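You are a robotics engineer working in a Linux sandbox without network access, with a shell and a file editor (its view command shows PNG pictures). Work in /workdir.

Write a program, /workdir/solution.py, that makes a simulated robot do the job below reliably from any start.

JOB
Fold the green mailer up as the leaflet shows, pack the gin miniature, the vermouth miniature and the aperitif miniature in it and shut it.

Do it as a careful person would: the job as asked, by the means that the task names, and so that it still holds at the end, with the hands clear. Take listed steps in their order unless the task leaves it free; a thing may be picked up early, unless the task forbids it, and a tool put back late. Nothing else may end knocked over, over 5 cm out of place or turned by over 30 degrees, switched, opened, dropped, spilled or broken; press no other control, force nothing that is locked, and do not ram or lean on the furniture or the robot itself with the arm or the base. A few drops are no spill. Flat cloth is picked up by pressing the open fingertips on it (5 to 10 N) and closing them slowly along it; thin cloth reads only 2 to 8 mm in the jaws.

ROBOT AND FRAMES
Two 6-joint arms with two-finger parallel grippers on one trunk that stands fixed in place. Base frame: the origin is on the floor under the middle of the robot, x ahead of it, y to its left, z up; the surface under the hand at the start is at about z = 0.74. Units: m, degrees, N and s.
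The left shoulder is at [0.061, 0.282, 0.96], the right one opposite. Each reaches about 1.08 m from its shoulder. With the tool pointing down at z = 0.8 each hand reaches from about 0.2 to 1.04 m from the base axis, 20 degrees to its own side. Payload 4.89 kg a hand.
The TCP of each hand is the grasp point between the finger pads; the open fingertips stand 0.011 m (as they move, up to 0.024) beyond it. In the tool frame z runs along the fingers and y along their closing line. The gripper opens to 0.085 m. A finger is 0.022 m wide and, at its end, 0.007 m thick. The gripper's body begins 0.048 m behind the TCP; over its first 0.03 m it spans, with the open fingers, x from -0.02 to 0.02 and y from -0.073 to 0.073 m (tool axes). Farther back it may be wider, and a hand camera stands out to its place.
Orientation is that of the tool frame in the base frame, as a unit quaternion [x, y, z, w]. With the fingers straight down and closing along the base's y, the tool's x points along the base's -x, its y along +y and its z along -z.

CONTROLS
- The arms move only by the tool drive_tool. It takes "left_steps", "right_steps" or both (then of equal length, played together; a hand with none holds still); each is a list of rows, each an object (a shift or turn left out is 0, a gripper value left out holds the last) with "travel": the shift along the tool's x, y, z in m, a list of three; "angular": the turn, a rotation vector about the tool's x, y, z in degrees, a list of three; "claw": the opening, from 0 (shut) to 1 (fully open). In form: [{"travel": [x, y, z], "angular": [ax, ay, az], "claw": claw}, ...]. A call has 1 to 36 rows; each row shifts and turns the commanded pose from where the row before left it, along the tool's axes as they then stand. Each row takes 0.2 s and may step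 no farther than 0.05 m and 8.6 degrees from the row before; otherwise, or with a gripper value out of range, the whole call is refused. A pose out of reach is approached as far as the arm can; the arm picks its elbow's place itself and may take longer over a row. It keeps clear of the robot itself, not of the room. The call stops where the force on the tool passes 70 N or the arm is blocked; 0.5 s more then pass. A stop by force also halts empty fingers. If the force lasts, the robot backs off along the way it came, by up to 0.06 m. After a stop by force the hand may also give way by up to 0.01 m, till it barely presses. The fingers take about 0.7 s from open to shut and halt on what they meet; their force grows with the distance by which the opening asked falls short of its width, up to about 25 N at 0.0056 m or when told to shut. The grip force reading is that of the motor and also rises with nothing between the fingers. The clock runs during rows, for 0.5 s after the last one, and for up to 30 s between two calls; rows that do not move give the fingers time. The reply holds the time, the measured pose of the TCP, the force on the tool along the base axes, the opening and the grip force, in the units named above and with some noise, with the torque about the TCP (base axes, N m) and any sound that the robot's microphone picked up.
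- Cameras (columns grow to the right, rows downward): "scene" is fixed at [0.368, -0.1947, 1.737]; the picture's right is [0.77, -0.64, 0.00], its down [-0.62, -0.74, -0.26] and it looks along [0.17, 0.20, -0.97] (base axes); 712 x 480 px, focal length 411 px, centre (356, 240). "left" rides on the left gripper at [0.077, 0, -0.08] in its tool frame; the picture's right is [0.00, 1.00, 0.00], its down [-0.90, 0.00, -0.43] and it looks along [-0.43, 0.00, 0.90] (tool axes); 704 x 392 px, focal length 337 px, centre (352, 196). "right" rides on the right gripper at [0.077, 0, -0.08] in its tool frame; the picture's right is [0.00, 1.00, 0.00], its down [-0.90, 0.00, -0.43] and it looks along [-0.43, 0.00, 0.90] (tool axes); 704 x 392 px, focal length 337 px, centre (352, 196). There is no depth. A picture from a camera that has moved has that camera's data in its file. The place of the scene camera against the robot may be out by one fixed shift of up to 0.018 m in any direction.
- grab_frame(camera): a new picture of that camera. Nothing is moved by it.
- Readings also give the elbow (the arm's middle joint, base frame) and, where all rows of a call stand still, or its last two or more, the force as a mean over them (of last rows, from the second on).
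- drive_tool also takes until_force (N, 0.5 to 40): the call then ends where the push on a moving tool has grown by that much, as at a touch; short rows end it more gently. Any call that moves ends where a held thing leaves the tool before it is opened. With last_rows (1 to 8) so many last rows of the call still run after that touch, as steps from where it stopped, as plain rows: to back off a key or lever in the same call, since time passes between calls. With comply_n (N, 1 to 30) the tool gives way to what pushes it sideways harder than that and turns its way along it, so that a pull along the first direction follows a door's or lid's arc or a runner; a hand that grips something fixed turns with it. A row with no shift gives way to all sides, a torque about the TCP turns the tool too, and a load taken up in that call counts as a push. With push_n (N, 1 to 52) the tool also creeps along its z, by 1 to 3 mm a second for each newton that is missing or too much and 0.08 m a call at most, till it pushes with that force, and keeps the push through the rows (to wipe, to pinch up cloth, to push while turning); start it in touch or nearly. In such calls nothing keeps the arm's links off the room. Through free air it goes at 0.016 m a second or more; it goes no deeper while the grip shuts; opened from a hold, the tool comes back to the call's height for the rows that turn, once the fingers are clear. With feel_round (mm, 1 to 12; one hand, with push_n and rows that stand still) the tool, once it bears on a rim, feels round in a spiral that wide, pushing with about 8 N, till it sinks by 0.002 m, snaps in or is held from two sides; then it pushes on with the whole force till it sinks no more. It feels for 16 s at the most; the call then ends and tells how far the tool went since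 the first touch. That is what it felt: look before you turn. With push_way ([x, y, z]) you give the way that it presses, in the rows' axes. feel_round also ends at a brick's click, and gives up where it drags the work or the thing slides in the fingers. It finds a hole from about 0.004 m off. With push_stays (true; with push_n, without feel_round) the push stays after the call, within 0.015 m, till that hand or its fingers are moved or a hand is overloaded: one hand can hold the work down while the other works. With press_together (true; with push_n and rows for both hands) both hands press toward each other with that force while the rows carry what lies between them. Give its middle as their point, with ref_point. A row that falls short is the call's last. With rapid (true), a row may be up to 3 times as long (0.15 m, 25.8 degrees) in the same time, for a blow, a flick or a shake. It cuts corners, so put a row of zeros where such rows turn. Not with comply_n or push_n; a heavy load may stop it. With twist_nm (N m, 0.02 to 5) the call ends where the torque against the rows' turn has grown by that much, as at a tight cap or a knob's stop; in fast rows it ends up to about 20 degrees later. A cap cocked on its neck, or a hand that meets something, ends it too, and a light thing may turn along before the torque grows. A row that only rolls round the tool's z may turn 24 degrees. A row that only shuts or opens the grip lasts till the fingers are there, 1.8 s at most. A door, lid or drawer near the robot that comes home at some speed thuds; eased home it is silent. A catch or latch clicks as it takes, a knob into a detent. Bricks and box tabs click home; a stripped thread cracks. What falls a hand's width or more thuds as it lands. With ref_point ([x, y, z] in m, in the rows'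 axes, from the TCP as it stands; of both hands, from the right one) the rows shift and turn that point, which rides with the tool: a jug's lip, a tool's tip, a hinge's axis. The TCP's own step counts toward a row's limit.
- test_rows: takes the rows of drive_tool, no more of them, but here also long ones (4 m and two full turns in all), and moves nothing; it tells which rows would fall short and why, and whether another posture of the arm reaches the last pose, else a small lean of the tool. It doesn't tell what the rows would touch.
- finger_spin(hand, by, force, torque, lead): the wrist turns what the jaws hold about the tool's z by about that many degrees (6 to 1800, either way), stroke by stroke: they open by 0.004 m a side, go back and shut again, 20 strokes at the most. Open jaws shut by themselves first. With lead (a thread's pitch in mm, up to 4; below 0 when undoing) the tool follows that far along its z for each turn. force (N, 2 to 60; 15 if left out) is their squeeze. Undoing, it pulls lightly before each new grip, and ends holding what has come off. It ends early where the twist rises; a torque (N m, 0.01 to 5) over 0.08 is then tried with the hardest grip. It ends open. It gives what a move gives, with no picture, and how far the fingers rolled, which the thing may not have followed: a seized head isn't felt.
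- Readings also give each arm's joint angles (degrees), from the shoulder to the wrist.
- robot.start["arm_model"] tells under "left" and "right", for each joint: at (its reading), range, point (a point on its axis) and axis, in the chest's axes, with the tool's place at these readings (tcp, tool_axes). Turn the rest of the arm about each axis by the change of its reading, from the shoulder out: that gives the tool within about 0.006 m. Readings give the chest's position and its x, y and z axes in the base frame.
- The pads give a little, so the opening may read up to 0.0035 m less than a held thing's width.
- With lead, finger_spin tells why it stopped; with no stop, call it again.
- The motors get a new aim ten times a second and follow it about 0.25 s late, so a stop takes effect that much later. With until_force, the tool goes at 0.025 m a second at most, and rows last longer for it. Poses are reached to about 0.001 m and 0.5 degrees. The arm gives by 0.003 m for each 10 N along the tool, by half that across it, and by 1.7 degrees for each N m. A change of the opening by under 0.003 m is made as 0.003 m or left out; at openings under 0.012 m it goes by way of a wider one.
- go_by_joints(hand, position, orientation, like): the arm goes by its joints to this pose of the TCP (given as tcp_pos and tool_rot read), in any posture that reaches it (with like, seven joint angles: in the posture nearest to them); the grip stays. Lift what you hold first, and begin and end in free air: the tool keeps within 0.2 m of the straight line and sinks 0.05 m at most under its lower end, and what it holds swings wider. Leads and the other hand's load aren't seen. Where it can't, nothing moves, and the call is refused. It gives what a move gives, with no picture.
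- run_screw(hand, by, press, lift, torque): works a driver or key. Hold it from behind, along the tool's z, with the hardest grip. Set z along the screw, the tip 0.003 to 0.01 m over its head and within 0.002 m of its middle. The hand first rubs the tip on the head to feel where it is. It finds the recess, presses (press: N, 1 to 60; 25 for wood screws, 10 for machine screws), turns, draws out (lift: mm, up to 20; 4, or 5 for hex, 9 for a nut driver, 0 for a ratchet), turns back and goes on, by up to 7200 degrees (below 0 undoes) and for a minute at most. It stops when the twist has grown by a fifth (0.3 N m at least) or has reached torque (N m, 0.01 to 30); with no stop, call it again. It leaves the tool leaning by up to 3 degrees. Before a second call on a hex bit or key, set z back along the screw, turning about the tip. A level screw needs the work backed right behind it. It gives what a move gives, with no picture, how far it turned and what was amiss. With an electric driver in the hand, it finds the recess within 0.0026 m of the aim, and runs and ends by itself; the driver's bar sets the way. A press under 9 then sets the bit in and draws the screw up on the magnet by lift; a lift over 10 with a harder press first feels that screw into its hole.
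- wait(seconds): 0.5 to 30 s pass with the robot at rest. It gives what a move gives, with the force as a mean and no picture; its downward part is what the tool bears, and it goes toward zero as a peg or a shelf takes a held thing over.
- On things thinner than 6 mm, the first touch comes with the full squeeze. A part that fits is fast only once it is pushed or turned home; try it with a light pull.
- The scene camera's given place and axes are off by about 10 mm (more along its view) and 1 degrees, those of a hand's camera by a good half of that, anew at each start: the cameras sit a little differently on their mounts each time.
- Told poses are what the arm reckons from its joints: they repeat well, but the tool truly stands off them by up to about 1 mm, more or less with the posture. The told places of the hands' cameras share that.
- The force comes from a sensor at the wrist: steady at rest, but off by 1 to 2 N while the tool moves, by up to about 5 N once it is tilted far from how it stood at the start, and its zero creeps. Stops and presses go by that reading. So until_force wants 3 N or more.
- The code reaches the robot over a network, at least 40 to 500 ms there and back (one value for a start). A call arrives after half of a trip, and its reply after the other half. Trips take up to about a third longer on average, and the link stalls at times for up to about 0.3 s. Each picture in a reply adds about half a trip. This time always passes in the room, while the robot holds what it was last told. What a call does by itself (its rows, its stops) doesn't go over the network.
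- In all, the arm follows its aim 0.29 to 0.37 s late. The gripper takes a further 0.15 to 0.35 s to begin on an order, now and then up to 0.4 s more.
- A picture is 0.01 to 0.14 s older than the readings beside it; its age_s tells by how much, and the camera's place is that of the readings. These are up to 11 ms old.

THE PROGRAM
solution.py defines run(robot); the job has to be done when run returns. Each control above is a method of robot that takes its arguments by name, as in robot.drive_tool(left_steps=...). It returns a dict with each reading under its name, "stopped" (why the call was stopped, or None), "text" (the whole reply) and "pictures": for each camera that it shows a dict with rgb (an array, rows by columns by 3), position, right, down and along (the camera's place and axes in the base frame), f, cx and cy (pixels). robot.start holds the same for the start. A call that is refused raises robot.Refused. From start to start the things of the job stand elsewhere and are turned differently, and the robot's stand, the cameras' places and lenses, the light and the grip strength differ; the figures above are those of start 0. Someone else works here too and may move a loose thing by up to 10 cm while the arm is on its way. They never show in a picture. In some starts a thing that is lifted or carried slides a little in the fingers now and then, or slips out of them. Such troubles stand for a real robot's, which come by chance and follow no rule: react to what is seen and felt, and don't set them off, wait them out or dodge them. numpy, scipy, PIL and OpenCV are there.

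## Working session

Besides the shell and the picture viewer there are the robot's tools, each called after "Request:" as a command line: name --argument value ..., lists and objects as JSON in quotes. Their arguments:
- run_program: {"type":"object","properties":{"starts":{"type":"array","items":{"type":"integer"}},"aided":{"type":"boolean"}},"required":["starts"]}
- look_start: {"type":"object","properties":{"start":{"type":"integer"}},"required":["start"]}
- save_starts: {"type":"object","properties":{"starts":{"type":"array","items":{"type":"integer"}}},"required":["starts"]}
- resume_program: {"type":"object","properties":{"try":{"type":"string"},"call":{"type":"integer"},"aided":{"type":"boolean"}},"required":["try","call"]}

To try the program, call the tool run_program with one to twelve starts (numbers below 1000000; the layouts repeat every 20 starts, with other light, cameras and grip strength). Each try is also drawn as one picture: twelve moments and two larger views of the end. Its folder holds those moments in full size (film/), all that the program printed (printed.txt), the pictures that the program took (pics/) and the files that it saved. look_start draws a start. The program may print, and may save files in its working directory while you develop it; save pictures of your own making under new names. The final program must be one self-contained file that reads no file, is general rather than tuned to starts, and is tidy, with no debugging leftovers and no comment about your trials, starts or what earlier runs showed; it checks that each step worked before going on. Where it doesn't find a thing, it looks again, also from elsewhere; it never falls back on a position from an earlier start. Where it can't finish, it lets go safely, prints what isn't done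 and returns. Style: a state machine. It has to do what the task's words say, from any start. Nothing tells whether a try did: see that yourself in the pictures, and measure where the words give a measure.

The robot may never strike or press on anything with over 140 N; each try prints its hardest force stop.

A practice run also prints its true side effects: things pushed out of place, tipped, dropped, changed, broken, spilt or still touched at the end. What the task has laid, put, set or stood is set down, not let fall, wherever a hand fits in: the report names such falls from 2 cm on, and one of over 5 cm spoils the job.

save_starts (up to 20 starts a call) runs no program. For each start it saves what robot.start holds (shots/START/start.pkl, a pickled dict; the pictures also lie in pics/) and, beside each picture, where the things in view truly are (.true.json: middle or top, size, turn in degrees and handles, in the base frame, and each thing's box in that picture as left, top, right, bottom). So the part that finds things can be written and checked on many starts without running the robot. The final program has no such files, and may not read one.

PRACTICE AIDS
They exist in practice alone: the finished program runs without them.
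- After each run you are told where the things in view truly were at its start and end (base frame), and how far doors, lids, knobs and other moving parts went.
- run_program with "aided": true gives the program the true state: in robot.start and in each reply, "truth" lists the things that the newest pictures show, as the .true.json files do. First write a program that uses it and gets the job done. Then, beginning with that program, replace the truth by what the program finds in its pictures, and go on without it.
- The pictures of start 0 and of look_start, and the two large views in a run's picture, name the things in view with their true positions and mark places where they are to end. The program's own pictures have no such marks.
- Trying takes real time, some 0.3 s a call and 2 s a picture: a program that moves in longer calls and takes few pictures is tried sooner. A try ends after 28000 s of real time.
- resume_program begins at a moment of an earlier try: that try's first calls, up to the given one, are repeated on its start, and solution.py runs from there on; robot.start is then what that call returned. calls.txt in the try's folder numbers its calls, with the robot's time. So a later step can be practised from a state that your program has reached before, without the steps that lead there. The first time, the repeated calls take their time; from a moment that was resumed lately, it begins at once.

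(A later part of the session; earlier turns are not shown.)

```bash
cd /workdir && cat src/a_core.py src/b_card.py
```

```text
"""Fold the green mailer, pack the three miniatures in it and shut it.

Lengths are in mm, angles in degrees, heights from the table top.  In the mailer's frame x runs
along its long side, y points from the front wall to the lid, and the origin lies under the middle
of its floor.  Side +1 is the right hand's, side -1 the left hand's.
"""
from collections import namedtuple

import cv2
import numpy as np
from scipy.spatial.transform import Rotation

TABLE = 740.0
FULL_GAP = 85.2
HAND = {1: "right", -1: "left"}
SIDES = (1, -1)


class Setback(Exception):
    """A step did not go as planned; the hands back off and the robot looks again."""


# ---------------------------------------------------------------- geometry

def sind(angle):
    return np.sin(np.radians(angle))


def cosd(angle):
    return np.cos(np.radians(angle))


def ray(angle):
    return np.array([cosd(angle), sind(angle)])


def bearing(vector):
    return np.degrees(np.arctan2(vector[1], vector[0]))


def wrap(angle):
    return (angle + 180) % 360 - 180


def turn(x=0.0, y=0.0, z=0.0):
    """The matrix of a rotation vector."""
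    return cv2.Rodrigues(np.radians([x, y, z]))[0]


def finger_reach(gap):
    """How far the fingertips stand beyond the TCP at this opening."""
    return np.sqrt(57.5 ** 2 - (gap / 2 - 5.7) ** 2) - 33


def hand_axes(yaw, lean_x=0.0, lean_y=0.0):
    """Fingers down with the camera on -y, then yawed, then the wrist leant toward +x and +y."""
    down = np.array([[0, -1, 0], [-1, 0, 0], [0, 0, -1.0]])
    return turn(x=-lean_y) @ turn(y=lean_x) @ turn(z=yaw) @ down


Way = namedtuple("Way", "tip axes gap")  # a hand's fingertip middle, tool axes and opening


class Frame:
    """A place on the table.  With side -1 the ways made in it are mirrored in x."""

    def __init__(self, x, y, yaw, side=1):
        self.xy, self.yaw, self.side = np.array([x, y], float), float(yaw), side
        self.origin, self.axes = np.array([x, y, TABLE]), turn(z=yaw)

    def mirror(self, side):
        return Frame(*self.xy, self.yaw, side)

    def shifted(self, x=0.0, y=0.0, yaw=0.0):
        return Frame(*self.to_base([x, y, 0])[:2], self.yaw + yaw, self.side)

    def to_base(self, points):
        return (np.asarray(points, float) * [self.side, 1, 1]) @ self.axes.T + self.origin

    def to_local(self, points):
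        return (np.asarray(points, float) - self.origin) @ self.axes * [self.side, 1, 1]

    def way(self, x, y, z, yaw=0.0, lean_x=0.0, lean_y=0.0, gap=0.0):
        axes = self.axes @ hand_axes(self.side * yaw, self.side * lean_x, lean_y)
        return Way(self.to_base([x, y, z]), axes, gap)


def raised(way, height):
    return way._replace(tip=way.tip + [0, 0, height])


# ---------------------------------------------------------------- arms

class Arms:
    """Drives the fingertips along lists of ways and keeps the latest readings."""

    DOWN = np.diag([-1.0, 1.0, -1.0])

    def __init__(self, robot):
        self.robot = robot
        self.reply = robot.wait(seconds=0.5)
        self.heard = ""
        self.aim = {}
        for side in SIDES:
            gap = min(1000 * self.reading(side, "gripper_width"), FULL_GAP)
            self.aim[side] = Way(None, None, float(gap))
            self.sync(side)

    def reading(self, side, name):
        return np.array(self.reply[f"{HAND[side]}_{name}"], float)

    def gap(self, side):
        return float(1000 * self.reading(side, "gripper_width"))

    def force(self, side):
        return self.reading(side, "wrist_force")

    def measured(self, side):
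        axes = Rotation.from_quat(self.reading(side, "tool_rot")).as_matrix()
        gap = self.aim[side].gap
        return Way(1000 * self.reading(side, "tcp_pos") + axes[:, 2] * finger_reach(gap), axes, gap)

    def sync(self, *sides):
        """Count further moves from where these hands are read to be; they must be free."""
        for side in sides:
            self.aim[side] = self.measured(side)

    @staticmethod
    def azimuth(side, way):
        """The direction of the arm's plane; the wrist rolls up to 175 degrees either way of it."""
        wrist = (way.tip - 260 * way.axes[:, 2])[:2] - [60, -420 * side]
        return bearing(wrist) - side * np.degrees(np.arcsin(134 / max(np.hypot(*wrist), 135)))

    def split(self, side, way):
        """A way's orientation as a tilt and a roll that lies within the wrist's range."""
        axis = np.cross([0, 0, -1.0], way.axes[:, 2])
        tilt = axis / max(np.linalg.norm(axis), 1e-9) * np.degrees(np.arccos(np.clip(-way.axes[2, 2], -1, 1)))
        roll = bearing((turn(*-tilt) @ way.axes @ self.DOWN)[:, 0])
        middle = self.azimuth(side, way)
        return np.array([tilt[0], tilt[1], middle + wrap(roll - middle)])

    def roll(self, side, way):
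        return self.split(side, way)[2] - self.azimuth(side, way)

    def plan(self, paths, step):
        """The rows of drive_tool for these paths, with both hands reaching each way together."""
        rows = {side: [] for side in paths}
        for index in range(max(map(len, paths.values()))):
            legs, count = {}, 1
            for side, path in paths.items():
                start, end = self.aim[side], path[min(index, len(path) - 1)]
                here, there = (way.tip - way.axes[:, 2] * finger_reach(way.gap) for way in (start, end))
                first, last = self.split(side, start), self.split(side, end)
                swing = np.hypot(*(last - first)[:2]) + abs(last[2] - first[2])
                count = max(count, int(np.ceil(max(np.linalg.norm(there - here) / step, swing / 8) - 1e-3)))
                legs[side] = (start.axes, (there - here) / 1000, first, last, end)
            for side, (axes, shift, first, last, end) in legs.items():
                for tilt_x, tilt_y, roll in np.linspace(first, last, count + 1)[1:]:
                    after = turn(tilt_x, tilt_y) @ turn(z=roll) @ self.DOWN
                    rows[side].append({"travel": (axes.T @ shift / count).tolist(),
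                                       "angular": Rotation.from_matrix(axes.T @ after).as_rotvec(True).tolist(),
                                       "claw": end.gap / FULL_GAP})
                    axes = after
                self.aim[side] = end
        return rows

    def move(self, paths, step=45, settle=0, touch=None):
        """Follow {side: ways}.  With touch (N), stop at contact and tell whether there was one."""
        rows = self.plan(paths, step)
        rows = {side: steps + [{}] * settle for side, steps in rows.items()}
        options = {"until_force": touch} if touch else {}
        for first in range(0, len(next(iter(rows.values()))), 36):
            batch = {f"{HAND[side]}_steps": steps[first:first + 36] for side, steps in rows.items()}
            self.reply = self.robot.drive_tool(**batch, **options)
            self.heard += "".join(line for line in self.reply["text"].splitlines() if "heard" in line)
            stopped = self.reply["stopped"]
            if stopped or "out of reach" in self.reply["text"]:
                self.sync(*SIDES)
                if touch and stopped and "as was asked" in stopped:
                    return True
                raise Setback(stopped or next(line for line in self.reply["text"].splitlines() if "out of reach" in line))
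        return False


# ---------------------------------------------------------------- the mailer's shape

def oblong(x0, x1, y0, y1):
    return [(x0, y0), (x1, y0), (x1, y1), (x0, y1)]


def make_panels():
    """{name: (parent, point on its crease, direction away from the crease, outline)} of the flat blank."""
    front = [(-90, -124), (-10, -124), (-7, -117), (0, -114), (7, -117), (10, -124), (90, -124), (90, -59), (-90, -59)]
    tuck = [(77, 238.7), (77, 279), (73, 288), (66, 295), (57, 298)]
    ear = [(90, 62), (141, 62.5), (144.5, 66.5), (144.5, 106), (119, 120), (90, 122)]
    wing = [(82, 126), (101, 132), (112, 141), (124, 154), (137.5, 174), (137.5, 212.5), (82, 232.5)]
    panels = {
        "floor": (None, None, None, oblong(-93.4, 93.4, -59, 59)),
        "front": ("floor", (0, -59), (0, -1), front),
        "back": ("floor", (0, 59), (0, 1), oblong(-90, 90, 59, 124)),
        "lid": ("back", (0, 124), (0, 1), oblong(-82, 82, 124, 238.7)),
        "tuck": ("lid", (0, 238.7), (0, 1), tuck + [(-x, y) for x, y in tuck[::-1]]),
    }
    for side in SIDES:
        for name, parent, crease, outline in (
                ("front ear", "front", 90, [(x, -y) for x, y in ear]),
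                ("back ear", "back", 90, ear),
                ("wing", "lid", 82, wing),
                ("outer", "floor", 93.4, oblong(93.4, 158.4, -60.5, 60.5)),
                ("top", ("outer", side), 158.4, oblong(158.4, 165, -57, 57)),
                ("inner", ("top", side), 165, [(165, -56), (228, -53.5), (228, 53.5), (165, 56)])):
            panels[name, side] = (parent, (side * crease, 0), (side, 0), [(side * x, y) for x, y in outline])
    return panels


def rim_points(outline, spacing=7):
    """Points along an outline, each with a second one a step further along and a third a step outside."""
    corners = np.array(outline, float)
    sense = np.sign(cv2.contourArea(np.float32(corners), oriented=True))
    points = []
    for start, end in zip(corners, np.roll(corners, -1, axis=0)):
        length = np.linalg.norm(end - start)
        along = (end - start) / length
        count = max(1, round(length / spacing))
        for share in (np.arange(count) + 0.5) / count:
            point = start + share * (end - start)
            points.append([point, point + along, point + sense * np.array([along[1], -along[0]])])
    return np.array(points)


PANELS = make_panels()
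OUTLINES = {name: np.array(panel[3], float) for name, panel in PANELS.items()}
RIMS = {name: rim_points(outline) for name, outline in OUTLINES.items()}
HALF_CARD = 1.5


class Mailer:
    """Where the mailer stands and how far each crease is folded."""

    def __init__(self, frame, angles=()):
        self.frame, self.angles = frame, dict(angles)
        self.places = {"floor": (frame.axes, frame.to_base([0, 0, HALF_CARD]))}
        for name, (parent, point, way, _) in PANELS.items():
            if parent:
                axes, origin = self.places[parent]
                fold = turn(way[1] * self[name], -way[0] * self[name])
                crease = np.array([*point, 0.0])
                self.places[name] = (axes @ fold, origin + axes @ (crease - fold @ crease))

    def __getitem__(self, name):
        return self.angles.get(name, 0.0)

    def folded(self, angles):
        return Mailer(self.frame, {**self.angles, **angles})

    def on_face(self, name, points, eye):
        """Points of the flat blank, as they lie on that face of a panel which is turned to the eye."""
        axes, origin = self.places[name]
        return points @ axes[:, :2].T + origin + axes[:, 2] * np.copysign(HALF_CARD, (eye - origin) @ axes[:, 2])
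```

```bash
cd /workdir && cat src/c_eyes.py src/d_bottles.py src/e_room.py
```

```text
# ---------------------------------------------------------------- pictures

class View:
    """One picture, with its pixels sorted by colour against that of the table's wood."""

    def __init__(self, camera, picture, wood):
        self.camera = camera
        self.told_axes = np.array([picture[key] for key in ("right", "down", "along")], float)
        self.told_eye = 1000 * np.array(picture["position"], float)
        self.focal, self.centre = picture["f"], np.array([picture["cx"], picture["cy"]]) - 0.5
        self.correct(np.zeros(6))
        self.rgb = cv2.GaussianBlur(np.float32(picture["rgb"]), (0, 0), 0.7)
        red, green, blue = np.moveaxis(np.log(self.rgb + 4), 2, 0)
        if camera not in wood:
            woody = (green - red < -0.1) & (green - blue > 0.2) & (self.rgb[..., 0] > 60)
            wood[camera] = [np.median(tone[woody]) for tone in (green - red, green - blue, self.rgb[..., 1])]
        self.greener = green - red - wood[camera][0]
        self.yellower = green - blue - wood[camera][1]
        self.wood_light = wood[camera][2]
        self.card = (self.greener > 0.36) & (self.yellower > -0.27) & (self.rgb[..., 1] > 12)
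        self.table = (abs(self.greener) < 0.13) & (abs(self.yellower) < 0.18) & (self.rgb[..., 0] > 25)
        self.vote = np.float32(self.card) - np.float32(self.table)

    def correct(self, error):
        """Allow for the camera's mounting error: a shift and a turn in its own axes."""
        self.eye = self.told_eye + error[:3] @ self.told_axes
        self.axes = turn(*error[3:]) @ self.told_axes

    def project(self, points):
        local = (points - self.eye) @ self.axes.T
        return self.focal * local[..., :2] / np.maximum(local[..., 2:], 20) + self.centre

    @staticmethod
    def sample(image, pixels, outside=0.0):
        """The image's values at an array (rows, columns, 2) of pixel places."""
        pixels = np.float32(np.clip(pixels, -1e4, 1e4))
        return cv2.remap(np.float32(image), pixels, None, cv2.INTER_LINEAR, borderValue=outside)

    def silhouette(self, mailer):
        mask = np.zeros(self.card.shape, np.uint8)
        for name, outline in OUTLINES.items():
            corners = np.clip(self.project(mailer.on_face(name, outline, self.eye)), -3000, 3000)
            cv2.fillPoly(mask, [np.int32(np.round(8 * corners))], 1, shift=3)
        return mask

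    def agreement(self, mailer):
        """The card-coloured less the table-coloured area (in mm2) that this mailer would cover."""
        mask = self.silhouette(mailer)
        scale = np.linalg.norm(self.eye - mailer.frame.origin) / self.focal
        return cv2.mean(self.vote, mask)[0] * cv2.countNonZero(mask) * scale ** 2

    def edges(self, mailer, reach):
        """Where the card's outline is seen against the table, within reach (pixels) of this mailer's.

        Gives {panel: (points of the blank, normals in the picture, pixels found)}.
        """
        mask = self.silhouette(mailer)
        offsets = np.arange(-reach - 3, reach + 3.1, 0.5)
        found = {}
        for name, rim in RIMS.items():
            pixel, along, outside = np.moveaxis(self.project(mailer.on_face(name, rim, self.eye)), 1, 0)
            normal = (along - pixel)[:, ::-1] * [1, -1]
            length = np.linalg.norm(normal, axis=1, keepdims=True) + 1e-9
            width = np.sum(normal / length * (outside - pixel), axis=1, keepdims=True)
            normal *= np.sign(width) / length
            free = self.sample(mask, pixel[:, None] + normal[:, None] * [[2.5], [5]], 1.0).max(axis=1) == 0
            keep = np.flatnonzero(free & (abs(width[:, 0]) > 0.15 * length[:, 0]))
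            if not len(keep):
                continue
            line = pixel[keep, None] + normal[keep, None] * offsets[:, None]
            colour = self.sample(self.rgb, line)
            tone, card, table = colour[..., 1] - colour[..., 0], *(self.sample(m, line) for m in (self.card, self.table))
            slope = tone[:, 4:-8] - tone[:, 8:-4]
            valid = (card[:, 1:-11] > 0.5) & (np.maximum(table[:, 10:-2], table[:, 12:]) > 0.5)
            best = np.argmax(np.where(valid, slope, 0) / (1 + (offsets[6:-6] / reach) ** 2), axis=1)
            rows = np.flatnonzero(valid[np.arange(len(keep)), best])
            near = best[rows, None] + np.arange(3, 9)
            drop = np.maximum(tone[rows[:, None], near] - tone[rows[:, None], near + 1], 0) + 1e-6
            offset = np.sum(drop * (offsets[near] + 0.25), axis=1) / drop.sum(axis=1)
            keep = keep[rows]
            found[name] = (rim[keep, 0], normal[keep], pixel[keep] + normal[keep] * offset[:, None])
        return found

    def misfit(self, mailer, edges):
        parts = [np.sum((self.project(mailer.on_face(name, points, self.eye)) - pixels) * normals, axis=1)
                 for name, (points, normals, pixels) in edges.items()]
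        return np.concatenate(parts + [np.zeros(0)])


def fit_outlines(arrange, start, spread, reaches):
    """The parameters near start that lay the model on the outlines seen, and the share that fits.

    arrange(parameters) gives the pairs of view and mailer; spread is each parameter's uncertainty.
    """
    start, spread = np.array(start, float), np.array(spread, float)
    guess, error = start.copy(), np.zeros(0)
    for reach in reaches:
        edges = [view.edges(mailer, reach) for view, mailer in arrange(guess)]

        def misfit(parameters):
            return np.concatenate([view.misfit(mailer, marks)
                                   for (view, mailer), marks in zip(arrange(parameters), edges)])

        before = misfit(guess)
        slopes = np.array([misfit(guess + 0.01 * unit) - before for unit in np.eye(len(guess))]).T / 0.01
        step = np.zeros(len(guess))
        for scale in reach / np.array([1.5, 3, 4, 5, 5]):
            weight = 0.3 / (1 + ((before + slopes @ step) / scale) ** 2) ** 2
            step = -np.linalg.solve((slopes.T * weight) @ slopes + np.diag(spread ** -2),
                                    (slopes.T * weight) @ before + (guess - start) / spread ** 2)
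        guess, error = guess + step, before + slopes @ step
    return guess, np.sum(abs(error) < 1.5) / max(len(error), 80)


CELL = 4.0
GRID = np.stack(np.meshgrid(np.arange(100, 1200, CELL), np.arange(-700, 750, CELL), indexing="ij"), axis=-1)


def from_above(view, image, height=0.0):
    """An image of the view, laid on the grid at this height over the table."""
    points = np.dstack([GRID, np.full(GRID.shape[:2], TABLE + height)])
    return view.sample(image, view.project(points))


def paint(polygons, corner=GRID[0, 0], shape=GRID.shape[:2]):
    """A map of the grid, or of a part that starts at corner, that is 1 inside these polygons."""
    mask = np.zeros(shape, np.uint8)
    for polygon in polygons:
        cells = (np.asarray(polygon)[:, :2] - corner) / CELL
        cv2.fillPoly(mask, [np.int32(np.round(8 * cells[:, ::-1]))], 1, shift=3)
    return mask


def stamp(polygons):
    """A small map of polygons that are given round the origin."""
    return paint(polygons, np.array([-85, -85]) * CELL, (171, 171))


def under(scores, pattern):
    """For each cell of the grid, the sum of scores under a stamp whose origin lies there."""
    return cv2.filter2D(np.float32(scores), -1, np.float32(pattern), borderType=cv2.BORDER_CONSTANT)


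def peak(scores):
    """The highest of the grid's scores and its place."""
    cell = np.unravel_index(np.argmax(scores), scores.shape)
    return (scores[cell], *GRID[cell])


class Eyes:
    """Takes pictures and finds the mailer in them."""

    def __init__(self, robot):
        self.robot = robot
        self.wood = {}
        self.errors = {camera: np.zeros(6) for camera in ("scene", "left", "right")}

    def look(self, *cameras):
        views = []
        for camera in cameras or self.errors:
            view = View(camera, self.robot.grab_frame(camera=camera)["pictures"][camera], self.wood)
            view.correct(self.errors[camera])
            views.append(view)
        return views

    @staticmethod
    def search(views, mailer, yaws):
        """The best coarse place on the whole table for a mailer folded like this one."""
        scores = np.clip(sum(from_above(view, view.vote) for view in views), -1, 1)
        eye, best = views[0].eye, (-np.inf,)
        for yaw in yaws:
            trial = Mailer(Frame(*mailer.frame.xy, yaw), mailer.angles)
            faces = [trial.on_face(name, outline, eye) for name, outline in OUTLINES.items()]
            shadows = [eye + (face - eye) * (eye[2] - TABLE) / (eye[2] - face[:, 2:]) for face in faces]
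            best = max(best, (*peak(under(scores, stamp([part - trial.frame.origin for part in shadows]))), yaw))
        return Mailer(Frame(*best[1:]), mailer.angles)

    def calibrate(self, shots, frames):
        """Find the cameras' mounting errors from sets of views of the flat blank, lying near frames."""
        def arrange(parameters):
            for views, place in zip(shots, parameters[18:].reshape(-1, 3)):
                mailer = Mailer(Frame(*place))
                for view in views:
                    view.correct(parameters[:18].reshape(3, 6)[list(self.errors).index(view.camera)])
                    yield view, mailer

        start = [*np.concatenate(list(self.errors.values())), *np.ravel([[*f.xy, f.yaw] for f in frames])]
        spread = [14] * 3 + [1] * 3 + ([5] * 3 + [0.6] * 3) * 2 + [50, 50, 10] * len(shots)
        fitted, share = fit_outlines(arrange, start, spread, (20, 20, 14, 10, 6, 4, 3, 3))
        self.errors = dict(zip(self.errors, fitted[:18].reshape(3, 6)))
        return [mailer for _, mailer in arrange(fitted)][-1], share

    @staticmethod
    def refine(views, mailer, spreads, reaches=(12, 8, 5, 3, 3)):
        """Fit the mailer's place, and the angles named in spreads, to its outline in the views."""
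        def build(parameters):
            return Mailer(Frame(*parameters[:3]), {**mailer.angles, **dict(zip(spreads, parameters[3:]))})

        start = [*mailer.frame.xy, mailer.frame.yaw, *(mailer[name] for name in spreads)]
        fitted, share = fit_outlines(lambda parameters: zip(views, [build(parameters)] * len(views)),
                                     start, [30, 30, 10, *spreads.values()], reaches)
        return build(fitted), share


# ---------------------------------------------------------------- the miniatures

BOTTLES = ("gin", "vermouth", "aperitif")
Find = namedtuple("Find", "score name frame")


def bottle_parts():
    """Points on a lying miniature, whose neck is its +y, and on the ground round it."""
    x, y = (grid.ravel() for grid in np.meshgrid(np.arange(-45, 46, 2.5), np.arange(-70, 71, 2.5)))
    outside = np.maximum(abs(x) - np.interp(y, [14.5, 28.5], [22, 7]), abs(y) - 48.5)
    label = (abs(x) < 16.5) & (abs(y + 18.5) < 18)
    points = np.c_[x, y, np.interp(y, [14.5, 28.5], [20, 16])]
    return {"label": points[label], "glass": points[(outside < 0) & ~label & (y < 30)],
            "ends": points[(outside < -1) & (abs(y) > 30)],
            "ring": points[(outside > 4) & (outside < 10)],
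            "flanks": points[(outside > 4) & (abs(x) < 23) & (abs(y - 38) < 11)]}


BOTTLE_PARTS = bottle_parts()


def lattice(*axes):
    return np.stack(np.meshgrid(*axes), axis=-1).reshape(-1, len(axes))


class BottleFinder:
    """Looks for miniatures in one view: a white label on coloured glass, with table or card round it."""

    def __init__(self, view):
        self.view = view
        greener, yellower, light = view.greener, view.yellower, view.rgb[..., 1] / view.wood_light
        ground = view.table | view.card
        self.glass = {"gin": (yellower < -0.42) & (greener > 0.2) & ~ground,
                      "vermouth": (abs(greener + 0.42) < 0.26) & (light < 0.6),
                      "aperitif": (greener < -0.68) | ((greener < -0.25) & (light > 0.6) & (yellower < 0))}
        label = (abs(greener - 0.2) < 0.2) & (abs(yellower + 0.27) < 0.2) & (light > 0.7) & ~ground
        masks = {"label": label, "glass": np.any(list(self.glass.values()), axis=0),
                 "ends": ~ground, "ring": ground, "flanks": ground}
        self.masks = {part: np.float32(mask) for part, mask in masks.items()}

    def share(self, mask, part, places, height, sparse=1):
        """For each place (x, y, yaw), the share of this part of a miniature that lies in the mask."""
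        cos, sin = cosd(places[:, 2:]), sind(places[:, 2:])
        x, y, z = BOTTLE_PARTS[part][::sparse].T
        points = np.dstack([places[:, :1] + cos * x - sin * y, places[:, 1:2] + sin * x + cos * y,
                            np.broadcast_to(TABLE + height + z, (len(places), len(z)))])
        values = self.view.sample(mask, self.view.project(points))
        if part in ("ring", "flanks"):  # the ground shows past the top edge or past the bottom edge
            values = np.maximum(values, self.view.sample(mask, self.view.project(points - [0, 0, 16])))
        return values.mean(axis=1)

    def fit(self, places, height=0.0, parts=tuple(BOTTLE_PARTS)):
        """The best find near one of these places; its score is 1 for a perfect fit."""
        def best_of(trials, sparse):
            shares = np.array([self.share(self.masks[part], part, trials, height, sparse) for part in parts])
            scores = np.prod(shares + 0.25, axis=0) / 1.25 ** len(parts)
            return trials[np.argmax(scores)], scores.max()

        def polished(place):
            for size in (4, 4, 3, 2, 2, 1, 1, 0.5):
                place, score = best_of(place + lattice(*[(-size, 0, size)] * 3) * [1, 1, 1.5], 1)
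            return place, score

        first = polished(best_of(places, 7)[0])
        flipped = Frame(*first[0]).shifted(0, -37, 180)
        place, score = max(first, polished(np.array([*flipped.xy, flipped.yaw])), key=lambda fit: fit[1])
        shares = {name: self.share(mask, "glass", place[None], height)[0] for name, mask in self.glass.items()}
        name = max(shares, key=shares.get)
        return Find(score if shares[name] > 0.12 else 0.0, name, Frame(*place))

    def search(self):
        """The likeliest finds on the whole table."""
        glass, label, ground = (from_above(self.view, self.masks[part], 20) for part in ("glass", "label", "ring"))
        promise = np.sqrt(cv2.GaussianBlur(glass, (0, 0), 5) * (cv2.GaussianBlur(label, (0, 0), 4) + 0.03))
        promise *= cv2.blur(ground, (35, 35)) ** 2
        offsets = np.arange(-24, 25, 8)
        for _ in range(7):
            place = peak(promise)[1:]
            promise[np.linalg.norm(GRID - place, axis=2) < 48] = 0
            yield self.fit(lattice(offsets, offsets, range(0, 360, 15)) + [*place, 0])


def find_bottles(views, least=0.3):
    """{name: frame} of the miniatures that these views show."""
    found = {}
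    for find in sorted((find for view in views for find in BottleFinder(view).search()), key=lambda f: -f.score):
        apart = all(np.linalg.norm(find.frame.xy - frame.xy) > 40 for frame in found.values())
        if find.score > least and find.name not in found and apart:
            found[find.name] = find.frame
    return found


# ---------------------------------------------------------------- room on the table

MIDDLE = 57.0  # y of the flat blank's middle
WORK_ZONE = [oblong(-300, 300, -45, 45), oblong(-200, 200, -175, 285), oblong(-150, 150, 285, 300)]
SQUARE = -90.0  # the mailer's yaw when its front faces the robot


def placed(frame, polygons):
    return [frame.to_base(np.c_[polygon, np.zeros(len(polygon))]) for polygon in polygons]


def footprint(frame, margin):
    """The map of a miniature with a margin round it."""
    return paint(placed(frame, [oblong(-22 - margin, 22 + margin, -48 - margin, 48 + margin)]))


def slide_and_turn(start, goal, angle):
    """The frames of a blank whose middle slides to that of goal and which then turns by angle."""
    first, last = start.shifted(0, MIDDLE).xy, goal.shifted(0, MIDDLE).xy
    places = [(*xy, start.yaw) for xy in np.linspace(first, last, 2 + int(np.linalg.norm(last - first) / 25))]
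    places += [(*last, start.yaw + part) for part in np.linspace(0, angle, 2 + int(abs(angle) / 6))[1:]]
    return [Frame(*place).shifted(0, -MIDDLE) for place in places]


class Room:
    """The part of the table that is bare but for the things of the job."""

    def __init__(self, views, mailer, bottles):
        self.seen = from_above(views[0], np.ones(views[0].table.shape)) > 0.99
        lit = [view.card | view.table & (view.rgb[..., 1] > 0.45 * view.wood_light) for view in views]
        bare = np.max([from_above(view, mask) for view, mask in zip(views, lit)], axis=0) > 0.5
        blank = paint(placed(mailer.frame, OUTLINES.values()))
        things = cv2.dilate(blank, np.ones((5, 5))) + sum(footprint(frame, 18) for frame in bottles.values())
        bare = cv2.morphologyEx(cv2.medianBlur(np.uint8(bare | (things > 0)), 3), cv2.MORPH_OPEN, np.ones((7, 7)))
        parts = cv2.connectedComponents(bare, connectivity=4)[1]
        bare = parts == np.median(parts[blank > 0])
        across = bare.any(axis=0) & ~blank.any(axis=0) & (abs(GRID[0, :, 1]) < 450)
        self.front = np.percentile(GRID[np.argmax(bare, axis=0)[across], 0, 0], 30)
        self.bare = bare & (GRID[..., 0] > self.front)

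    def workplace(self):
        """A frame square to the robot and within its reach, with room to turn and fold the blank."""
        circle = [248 * ray(angle) + [0, MIDDLE] for angle in range(0, 360, 10)]
        zone = stamp(placed(Frame(0, 0, SQUARE), WORK_ZONE + [circle]))
        x, y = np.moveaxis(GRID, 2, 0)
        blocked = cv2.GaussianBlur(np.float32(self.seen & ~self.bare & (x > self.front + 25)), (0, 0), 2)
        cost = under(blocked, zone) + abs(x - 550) / 10 + abs(y) / 4
        cost[(x < max(self.front + 75, 455)) | (x > 640) | (abs(y) > 90)] = np.inf
        return Frame(*peak(-cost)[1:], SQUARE)

    def parking(self, side, near, keep_out, others):
        """The nearest place with room for a miniature and the fingers of this hand, or None."""
        clear = np.uint8(self.bare & (sum(footprint(frame, 5) for frame in others) == 0))
        room = cv2.erode(clear, np.ones((31, 29)), borderValue=0) & cv2.erode(np.uint8(keep_out == 0), np.ones((29, 17)))
        reach = np.linalg.norm(GRID - [60, -420 * side], axis=2)
        clearance = CELL * cv2.distanceTransform(room, cv2.DIST_L2, 3)
        cost = np.linalg.norm(GRID - near, axis=2) - 5 * np.minimum(clearance, 25)
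        cost[(room == 0) | (reach < 400) | (reach > 870) | (GRID[..., 0] < 380)] = np.inf
        score, *place = peak(-cost)
        return place if np.isfinite(score) else None
```

```bash
cd /workdir && cat src/f_poses.py src/g_hands.py src/h_carry.py
```

```text
# ---------------------------------------------------------------- fingertip poses
# A pose is (x, y, z, yaw, lean_x, lean_y, gap) in the mailer's frame, mirrored for the left hand.

def behind_panel(angle, lean, length=65.0, depth=15.0, half=11.0):
    """Where a fingertip pushes a panel that is raised by angle: (inward, up) from its crease.

    The finger, half as thick as half and leaning inward by lean, reaches depth below the panel's edge.
    """
    along, outward = np.array([-cosd(angle), sind(angle)]), np.array([-sind(angle), -cosd(angle)])
    up, inward = np.array([sind(lean), cosd(lean)]), np.array([cosd(lean), -sind(lean)])
    face = HALF_CARD * outward + [0, HALF_CARD]
    if angle < 90 + lean:
        return face + length * along - depth * up - half * inward
    return face + (length - depth) * along - half * inward


def front_pose(angle, x, lean, lean_x=0):
    inward, z = behind_panel(angle, lean)
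    return x, -59 + inward, z + 0.5, 0, lean_x, lean


def back_pose(angle, x, lean_x, length=239):
    inward, z = behind_panel(angle, 0, length, 25, 8)
    return x, 59 - inward, z + 3, 90, lean_x


def lid_lift_pose(angle):
    """Under the tuck flap's side edge, with the back wall raised by angle."""
    share = np.interp(angle, [10, 40, 90], [0, 0.7, 1])
    y = 59 + 203 * cosd(angle) + np.interp(angle, [10, 60, 110], [0, 10, 14])
    return 76 - 12 * share, y, 203 * sind(angle) - 22 - 8 * share, 90, 40


def flap_pose(angle, crease, way, radius, stance):
    """Behind a flap on an upright crease that is folded toward -y (way 1) or +y (way -1)."""
    outward, axes = np.array([sind(angle), way * cosd(angle), 0]), hand_axes(*stance)
    stand_off = 11 * abs(outward @ axes[:, 0]) + 7.3 * abs(outward @ axes[:, 1]) + HALF_CARD
    return (*(crease + radius * np.array([cosd(angle), -way * sind(angle), 0]) + stand_off * outward), *stance)


def ear_pose(way, angle, z=13):
    if way > 0:
        stances, z = ([90, 90, 90, 60, 60, 60], [45, 45, 45, 32, 32, 10], [15, 15, 0, -18, -22, -30]), z + 2
    else:
        stances = [0] * 6, [0, 0, 22, 30, 20, 8], [-15, -15, -15, -5, 5, 8]
    stance = [np.interp(angle, [-55, 0, 45, 90, 135, 170], row) for row in stances]
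    return flap_pose(angle, [90, 59 * way, z], way, 44, stance)


def wing_pose(angle):
    stances = [0, 0, 0, 20, 30, 10, 0], [20, 30, 42, 45, 35, 25, 15], [30, 28, 15, 0, -22, -33, -35]
    stance = [np.interp(angle, [0, 30, 60, 90, 120, 150, 170], row) for row in stances]
    return flap_pose(angle, [82, 60.5, 108], 1, 38, stance)


def side_pose(angle):
    """Behind the side's three panels while they rise as one."""
    lean = np.interp(angle, [30, 90], [30, 0])
    x, z = [93.4, HALF_CARD] + 135 * ray(angle) - 22 * ray(90 - lean) + 12 * ray(-lean)
    return x, 0, z, 0, lean, -8


def roll_pose(x, z, gap=70):
    """The inner finger's pad at x, the other finger outside the wall."""
    return x + gap / 2, 0, z, 0, 0, -8, gap


def over_wall(angle, radius, stand_off):
    """(x, z) behind the inner wall as it turns about the wall's top."""
    return [90, 66.5] + radius * ray(angle) + stand_off * ray(angle - 90)


def on_lid(opening, distance, bend=0.0, beyond=0.0):
    """(y, z) on the outside of the lid, or beyond it on the tuck flap, with the lid open by opening."""
    tuck = opening - bend
    return ([59, 66.5] + distance * ray(180 - opening) + beyond * ray(180 - tuck)
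            + HALF_CARD * ray(90 - tuck))


def tuck_pose(opening, bend, beyond, lean=5):
    """On the tuck flap's outer face."""
    y, z = on_lid(opening, 114.7, bend, beyond) + 11 * np.sign(ray(-lean) @ ray(90 - opening + bend)) * ray(-lean)
    return -20, y, z, 0, -12, lean


def tuck_edge_pose(y, z, lean=0):
    """The finger's rear face at y, against the tuck flap's edge."""
    return -20, y - 11 * cosd(lean), z + 11 * sind(lean), 0, -12, lean


def lid_pose(opening):
    y, z = on_lid(opening, 92)
    return 40, y + 7, z, 90, 22, 15


# ---------------------------------------------------------------- folding

class Folder:
    """The hands' moves on the mailer.  One hand works, the other one holds; side tells which."""

    def __init__(self, robot):
        self.arms, self.eyes = Arms(robot), Eyes(robot)
        self.mailer = None
        self.side = 1

    def go(self, hand=(), other=(), frame=None, **options):
        """Move the working hand and the other one along poses in the mailer's frame."""
        frame = (frame or self.mailer.frame).mirror(self.side)
        paths = {side: [frame.way(*pose) for pose in poses]
                 for side, poses in ((self.side, hand), (-self.side, other)) if len(poses)}
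        return self.arms.move(paths, **options)

    def both(self, frame, *poses):
        self.arms.move({side: [frame.mirror(side).way(*pose) for pose in poses] for side in SIDES}, settle=1)

    def confirm(self):
        """Just before touching the mailer, see that it still lies where it was."""

    def note(self, tag):
        pass

    def bear_on_edge(self, pose_at, force):
        """Feed the hand along pose_at(depth) till it pushes an edge with this force; gives that depth."""
        frame = self.mailer.frame.mirror(self.side)
        inward = frame.way(*pose_at(1)).tip - frame.way(*pose_at(0)).tip
        self.go([pose_at(-7)], step=5, settle=3)
        zero, depth = self.arms.force(self.side), 2.0
        for _ in range(6):
            self.go([pose_at(depth)], step=3, settle=3)
            missing = force + (self.arms.force(self.side) - zero) @ inward
            self.note('bear %.1f missing %.1f' % (depth, missing))
            if abs(missing) < 1:
                return depth
            depth += np.clip(missing / 2, -2, 3)
        raise Setback("the card's edge was not felt")

    def hold_floor(self):
        self.go(other=[(-55, -8, 110, -90, -10), (-45, -8, 15, -90, -10)])
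        self.go(other=[(-45, -8, -5, -90, -10)], step=6)

    def leave_floor(self):
        self.go(other=[(-55, -8, 110, -90, -10)])

    def lift_front(self):
        """Hold the back wall down and lift the front edge by friction, which bends the back crease."""
        def at_edge(depth, angle=0):
            radius = 183 - depth + 0.06 * angle
            return 22, 48 - radius * cosd(angle), radius * sind(angle), 0, 0, 1

        self.go([(22, -135, 100, 0, 0, 1)], [(22, 80, 100, 0, -20, 15)], settle=1)
        self.confirm()
        self.go([(22, -145, 10, 0, 0, 1)], [(22, 80, 15, 0, -20, 15)])
        self.go([(22, -145, 0, 0, 0, 1)], [(22, 77, -3, 0, -20, 15)], step=5)
        depth = self.bear_on_edge(at_edge, 7)
        self.go([at_edge(depth, angle) for angle in (3, 8, 14, 20, 27, 37)], step=8, settle=2)
        self.note('lifted')
        self.go([at_edge(depth + 1, 25), at_edge(depth + 1, 20), at_edge(depth - 4, 15), at_edge(depth - 14, 15)], step=8)

    def raise_walls(self):
        """From under the lifted front, press the floor flat and raise the front wall, then the back."""
        self.go([(22, -150, 12, 0, 0, -35), (22, -112, 12, 0, 0, -35)], step=10)
        self.go(other=[(22, 80, 30, 0, -20, 15), (0, 0, 35, -90, -30), (0, 0, 0, -90, -30)], step=8, settle=2)
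        self.note('floor down')
        self.go([front_pose(angle, 22, np.clip(angle - 115, -35, 0)) for angle in range(30, 101, 10)], step=10, settle=2)
        self.go([front_pose(angle, 22, -35) for angle in (80, 60, 45)] + [(32, -135, 80, 0, 0, -35)], step=15)
        self.note('front')
        self.go([(200, -50, 150, 45, 30), (200, 230, 100, 90, 40), (120, 259, 30, 90, 40)])
        self.go([(110, 259, 14, 90, 40), lid_lift_pose(10)], step=10)
        self.go([lid_lift_pose(angle) for angle in (15, 20, 30, 40, 50, 60, 70, 80, 92)], step=20, settle=2)
        self.go([lid_lift_pose(angle) for angle in (70, 50, 35)] + [(150, 240, 130, 90, 40)], step=25)
        self.go([(220, 100, 220, 90, 30)], [(-20, -15, 100, -90, -30)])

    def crease_back(self):
        """Fold the back wall far forward, so that it stays upright when it springs back."""
        self.go([(200, 200, 260, 90, 20), (-20, 275, 220, 90, 20)], [(-148, 0, 100, -90, -30)], settle=1)
        self.confirm()
        self.go(other=[(-148, 0, 20, -90, -30)])
        self.go([(-20, 275, 130, 90, 20)], [(-148, 0, -1, -90, -30)], step=12)
        self.go([back_pose(angle, -20, 20) for angle in range(45, 126, 10)], step=25)
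        inward = [back_pose(angle, -20, 20, length) for angle, length in ((130, 160), (135, 100), (140, 80))]
        self.go(inward, step=15)
        self.go([back_pose(angle, -20, 20, 80) for angle in (150, 160, 168)], step=3, settle=2)
        self.note('back')
        self.go([back_pose(150, -20, 20, 80), inward[2], inward[0]]
                + [back_pose(angle, -20, 20) for angle in (120, 100, 80, 70)] + [(150, 160, 280, 90, 20)], step=25)

    def crease_front(self):
        def pose(angle):
            return front_pose(angle, -25, np.clip(angle - 95, -35, 0), 8)

        self.go([(220, 30, 230, 45, 20), (100, -130, 150, 0, 8, -20), (-25, -140, 70, 0, 8, -35), pose(35)])
        self.go([pose(angle) for angle in range(50, 141, 10)], step=10)
        self.go([pose(155), pose(168)], step=3, settle=2)
        self.note('front')
        self.go([pose(angle) for angle in range(160, 60, -20)] + [(-25, -110, 100, 0, 8, -15)], step=15)
        self.go([(120, -110, 160, 30, 20, -15)], [(-170, 0, 100, -90, -30)])

    def crease_ear(self, way):
        yaw = 90 if way > 0 else 0
        stance = ear_pose(way, -50)[3:]
        self.go([(200, 60 * way, 130, yaw, 25), (190, 140 * way, 110, *stance), (125, 140 * way, 30, *stance),
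                 (112, 125 * way, 15, *stance)])
        self.go([ear_pose(way, angle) for angle in (*range(-45, 151, 15), 160, 166)], step=10, settle=2)
        self.note('ear')
        self.go([ear_pose(way, 150), ear_pose(way, 130, 40), ear_pose(way, 120, 80), (150, -20, 110, yaw, 25, -10)], step=15)

    def square_back(self):
        self.go([(200, 120, 280, 90, 25), (50, 170, 260, 90, 25), back_pose(68, 50, 25)])
        self.go([back_pose(angle, 50, 25) for angle in (80, 88, 93)], step=15, settle=2)
        self.go([back_pose(70, 50, 25), (200, 120, 260, 90, 25)], step=30)

    def square_front(self):
        self.go([(200, -100, 150, 0, 10, -20), (60, -110, 80, 0, 10, -20), front_pose(60, 60, -20, 10)])
        self.go([front_pose(angle, 60, -20, 10) for angle in (75, 85, 90)], step=6, settle=2)
        self.go([front_pose(60, 60, -20, 10), (100, -110, 100, 0, 10, -20), (220, -50, 120, 45, 10, -10)], step=30)

    def lift_side(self):
        """Lift the side's edge by friction, so that a finger gets under it."""
        def at_edge(depth, angle=0):
            radius = np.interp(angle, [8, 15, 25, 45], [134.6, 133.1, 129.6, 123.1]) - depth
            return 104.4 + radius * cosd(angle), 0, radius * sind(angle) - 0.3, 90

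        self.go([(250, 0, 110, 90), (250, 0, 12, 90)])
        self.go([(250, 0, -0.3, 90)], step=5)
        depth = self.bear_on_edge(at_edge, 7)
        self.go([at_edge(depth, angle) for angle in (2, 5, 10)], step=3)
        self.go([at_edge(depth, angle) for angle in (15, 20, 25, 35, 45)], step=8, settle=2)
        self.note('side lifted')
        self.go([(225, 0, 55, 90), (255, 0, 40, 90)], step=15, settle=2)

    def roll_side(self):
        """Raise the outer wall, roll the inner one over the ears and press its tabs into their slots."""
        def over(angle, gap=70):
            x, z = over_wall(angle, 50, 3)
            return roll_pose(x + 7, z, gap)

        self.go([(260, 0, 30, 0, 35), (250, 0, 8, 0, 35)])
        self.go([(225, 0, 8, 0, 35)] + [side_pose(angle) for angle in range(15, 96, 10)], step=12, settle=2)
        self.go([over(105, 0), over(120, 20), over(135, 50), over(150), over(165), over(180)], step=8, settle=2)
        self.go([roll_pose(*over_wall(angle, radius, 4.8)) for angle, radius in ((195, 48), (210, 50), (225, 52), (240, 55))]
                + [roll_pose(66, 13), roll_pose(70, 10)], step=6, settle=2)
        self.go([roll_pose(75, 10.5), roll_pose(80, 11.5), roll_pose(85, 12.5)], step=3, settle=2)
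        self.note('rolled')
        self.go([roll_pose(78, 11, 24)], step=8, settle=2)
        self.go([roll_pose(90, 11, 0)], step=5, settle=5)
        self.note('pinched')
        self.go([roll_pose(70, 12, 40)], step=5, settle=2)
        self.go([roll_pose(70, 85, 40)] + [roll_pose(90, 85, 0)] * 3 + [roll_pose(90, 74, 0)], step=20)
        self.go([roll_pose(90, 58, 0)], step=3, settle=2)
        self.note('pressed')
        self.go([roll_pose(90, 110, 0)])

    def crease_wing(self):
        self.go([(260, 20, 150, 0, 20, 15)], [(-70, -65, 130, -90, -20), (-35, -60, 82, -90, -20)], settle=1)
        self.confirm()
        self.go(other=[(-35, -60, 63, -90, -20)], step=5)
        self.go([(220, 110, 120, 0, 20, 30), wing_pose(-25)])
        self.go([wing_pose(angle) for angle in (*range(0, 151, 15), 160, 170, 180)], step=10, settle=2)
        self.note('wing')
        self.go([wing_pose(angle) for angle in (160, 140, 120, 100, 85, 70)] + [(190, 30, 130, 0, 35)], step=20)
        self.go(other=[(-35, -60, 80, -90, -20), (-70, -90, 130, -90, -20)])

    def shut_lid(self):
        """Lower the lid, bend the tuck flap over the front wall, lead its edge inside and press it home."""
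        front, rear = (90, 15, -40), (90, 20, 20)
        self.go([(150, -120, 130, 45, 15, -20)], [(-200, 60, 280, 0, -10), (-20, 100, 270, 0, -10, 10)], settle=1)
        self.confirm()
        self.go([(-15, -100, 70, *front), (-15, -65, 56, *front)], [tuck_pose(97, 0, 40, 10)])
        self.go(other=[tuck_pose(opening, 0, 40, 10) for opening in (90, 80, 70, 60, 52, 45)], step=15, settle=2)
        self.note('45')
        self.go([(40, -110, 50, *front), (220, -100, 80, 90, 20, -15), (250, 60, 100, 90, 20, 10)])
        self.go(other=[tuck_pose(opening, 0, 42) for opening in (35, 25, 15, 8, 2)], step=15, settle=2)
        self.note('down')
        self.go([(180, 120, 80, *rear), (-17, 110, 60, *rear), (-17, 66, 30, *rear)])
        self.go(other=[tuck_pose(2, 15, 45), tuck_pose(2, 30, 48), tuck_pose(2, 43, 50)], step=8, settle=2)
        self.note('bent')
        self.go(other=[tuck_pose(2, 42, 58), tuck_edge_pose(-110, 33, 3), tuck_edge_pose(-110, 27)], step=5, settle=2)
        for edge in ((-102, 30), (-94, 38), (-80, 52), (-68, 71, -5), (-64, 75, -8), (-52, 77, -12), (-52, 65, -12)):
            self.go(other=[tuck_edge_pose(*edge)], step=5, settle=2)
        self.note('edge in')
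        self.go([(-10, 110, 60, *rear), (60, 100, 170, *rear), lid_pose(58)])
        self.go([lid_pose(opening) for opening in (40, 30, 20)], step=8, settle=2)
        self.note('20')
        self.go(other=[tuck_edge_pose(-56, 76, -12), tuck_edge_pose(-90, 85, -12), (-150, -120, 130, 0, -15, -10)], step=15)
        self.go([lid_pose(12), lid_pose(6)], step=8, settle=2)
        self.go([lid_pose(-6)], step=4, settle=3, touch=20)
        self.note('pressed')
        self.go([lid_pose(20), (150, 0, 150, 90, 22)], step=10)


# ---------------------------------------------------------------- moving things about

Grip = namedtuple("Grip", "turn y lean x")  # against the miniature's frame; x is where it is lowered in
GRIPS = {"gin": Grip(180, 12, -20, 22), "vermouth": Grip(180, 12, -20, -22), "aperitif": Grip(0, -34, 0, 0)}
WIDE, TIGHT, LOOSE = 78.0, 34.0, 50.0  # openings round a miniature


class Packer(Folder):
    """The hands' moves that slide the blank and carry the miniatures."""

    def cage(self, frames, sense):
        """Ways for two fingertips in opposite notches of the blank, which take it along these frames."""
        notches = [(158.5, -70.8 * sense), (-158.5, 70.8 * sense)]
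        line = frames[0].to_base([*notches[0], 0]) - frames[0].to_base([*notches[1], 0])
        if not -100 <= sense * wrap(bearing(line) - SQUARE) < 80:
            notches, line = notches[::-1], -line
        spare = min(85 - sense * wrap(bearing(line) - SQUARE), 120)
        frames = [frame for frame in frames if abs(frame.yaw - frames[0].yaw) <= spare]
        paths = {}
        for side, (x, y) in zip(SIDES, notches):
            for yaw in -90 * np.sign(x) * np.array([1, -1]):
                paths[side] = [frame.way(x, y, -0.3, yaw) for frame in frames]
                if all(abs(self.arms.roll(side, way)) < 160 for way in paths[side]):
                    break
        return paths

    def push_blank(self, frames, sense):
        paths = self.cage(frames, sense)
        frame = frames[0]
        beside = {}
        for side, path in paths.items():
            away = np.sign(frame.to_local(path[0].tip)) * [5, 5, 0]
            beside[side] = path[0]._replace(tip=path[0].tip + frame.axes @ away)
        self.arms.move({side: [raised(way, 150), raised(way, 80)] for side, way in beside.items()}, settle=1)
        self.confirm()
        self.arms.move({side: [raised(way, 10)] for side, way in beside.items()})
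        self.arms.move({side: [way, paths[side][0]] for side, way in beside.items()}, step=5)
        self.note('caged')
        self.arms.move(paths, step=20, settle=2)
        self.note('pushed')
        self.arms.move({side: [raised(path[-1], 150)] for side, path in paths.items()})

    def grip_frame(self, name, frame, pose):
        """The frame in which the hand takes a miniature, turned a little if the wrist can't roll so far."""
        frame = frame.shifted(yaw=GRIPS[name].turn)
        roll = self.arms.roll(self.side, frame.way(*pose))
        return frame.shifted(yaw=np.clip(roll, -170, 170) - roll)

    def pick(self, name, frame, y, lean, height):
        """Come down over a miniature, look at it closely, grip it and lift it to this height."""
        for hover in ((height + 20, 55), (55,), (55,), (55,)):
            grip = self.grip_frame(name, frame, (0, y, 55, 0, 0, lean))
            self.go([(0, y, z, 0, 0, lean, WIDE) for z in hover], frame=grip, settle=2)
            expected, frame = frame, find_bottles(self.eyes.look(HAND[self.side])).get(name)
            if frame is None:
                raise Setback(f"the {name} miniature is not under the hand")
            if np.linalg.norm(frame.xy - expected.xy) < 12 and abs(wrap(frame.yaw - expected.yaw)) < 10:
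                break
        grip = self.grip_frame(name, frame, (0, y, 55, 0, 0, lean))
        self.go([(0, y, 35, 0, 0, lean, WIDE)], frame=grip, step=20)
        if self.go([(0, y, 8, 0, 0, lean, WIDE)], frame=grip, step=8, touch=10):
            raise Setback(f"the fingers met something beside the {name} miniature")
        self.go([(0, y, 8, 0, 0, lean, TIGHT)], frame=grip, settle=3)
        self.go([(0, y, height, 0, 0, lean, TIGHT)], frame=grip, step=25, settle=2)
        self.note('picked ' + name)
        if abs(self.arms.gap(self.side) - 43) > 5:
            raise Setback(f"the {name} miniature is not in the hand")

    def set_down(self, frame, x, y, lean, floor):
        """Lower the miniature in the hand till it touches, and open the fingers a little."""
        self.go([(x, y, floor + 22, 0, 0, lean, TIGHT)], frame=frame, step=15, settle=1)
        self.go([(x, y, floor + 6.5, 0, 0, lean, TIGHT)], frame=frame, step=3, touch=4)
        self.note('down')
        z = frame.to_local(self.arms.measured(self.side).tip)[2]
        self.go([(x, y, z + 1, 0, 0, lean, LOOSE)], frame=frame, settle=3)

    def park(self, name, frame, place, height):
        """Lay a miniature at this place, turned as its packing grip wants it."""
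        y = 12 if GRIPS[name].turn else -12
        self.pick(name, frame, y, 0, height)
        frame = Frame(*place, SQUARE)
        self.go([(0, y, height, 0, 0, 0, TIGHT)], frame=frame, step=35)
        self.set_down(frame, 0, y, 0, 0)
        self.go([(0, y, 10, 0, 0, 0, 60), (0, y, 130, 0, 0, 0, 60)], frame=frame, step=30)

    def stow(self, name, frame):
        """Lay a miniature in the mailer; the first two are then pushed aside."""
        _, y, lean, x = GRIPS[name]
        self.pick(name, frame, y, lean, 95)
        x, y = x * self.side, y + 3
        self.go([(290, 0, 95, 0, 0, lean, TIGHT)], step=35)
        self.go([(150, -50, 95, 0, 0, lean, TIGHT), (x, y - 15, 95, 0, 0, lean, TIGHT), (x, y, 85, 0, 0, lean, TIGHT)], step=35)
        self.set_down(self.mailer.frame, x, y, lean, 3)
        if x:
            way = np.sign(x)

            def pushing(depth, tilt, back=0):
                tip = [way * depth, y, 13] + hand_axes(0, -way * tilt, lean) @ [0, -25 * way, -back]
                return (*tip, 0, -way * tilt, lean, LOOSE)

            self.go([pushing(-3, 10), pushing(5, 20), pushing(18, 28), pushing(30, 30)], step=6, settle=2)
            self.go([pushing(26, 30), pushing(26, 30, 30), (0, 0, 80, 0, 0, lean, LOOSE)], step=20)
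        self.go([(0, y - 10 * abs(np.sign(x)), 115, 0, 0, lean, LOOSE)], step=20, settle=1)
        self.note('stowed')
        self.go([(150, -60, 140, 0, 10, -10)])
```

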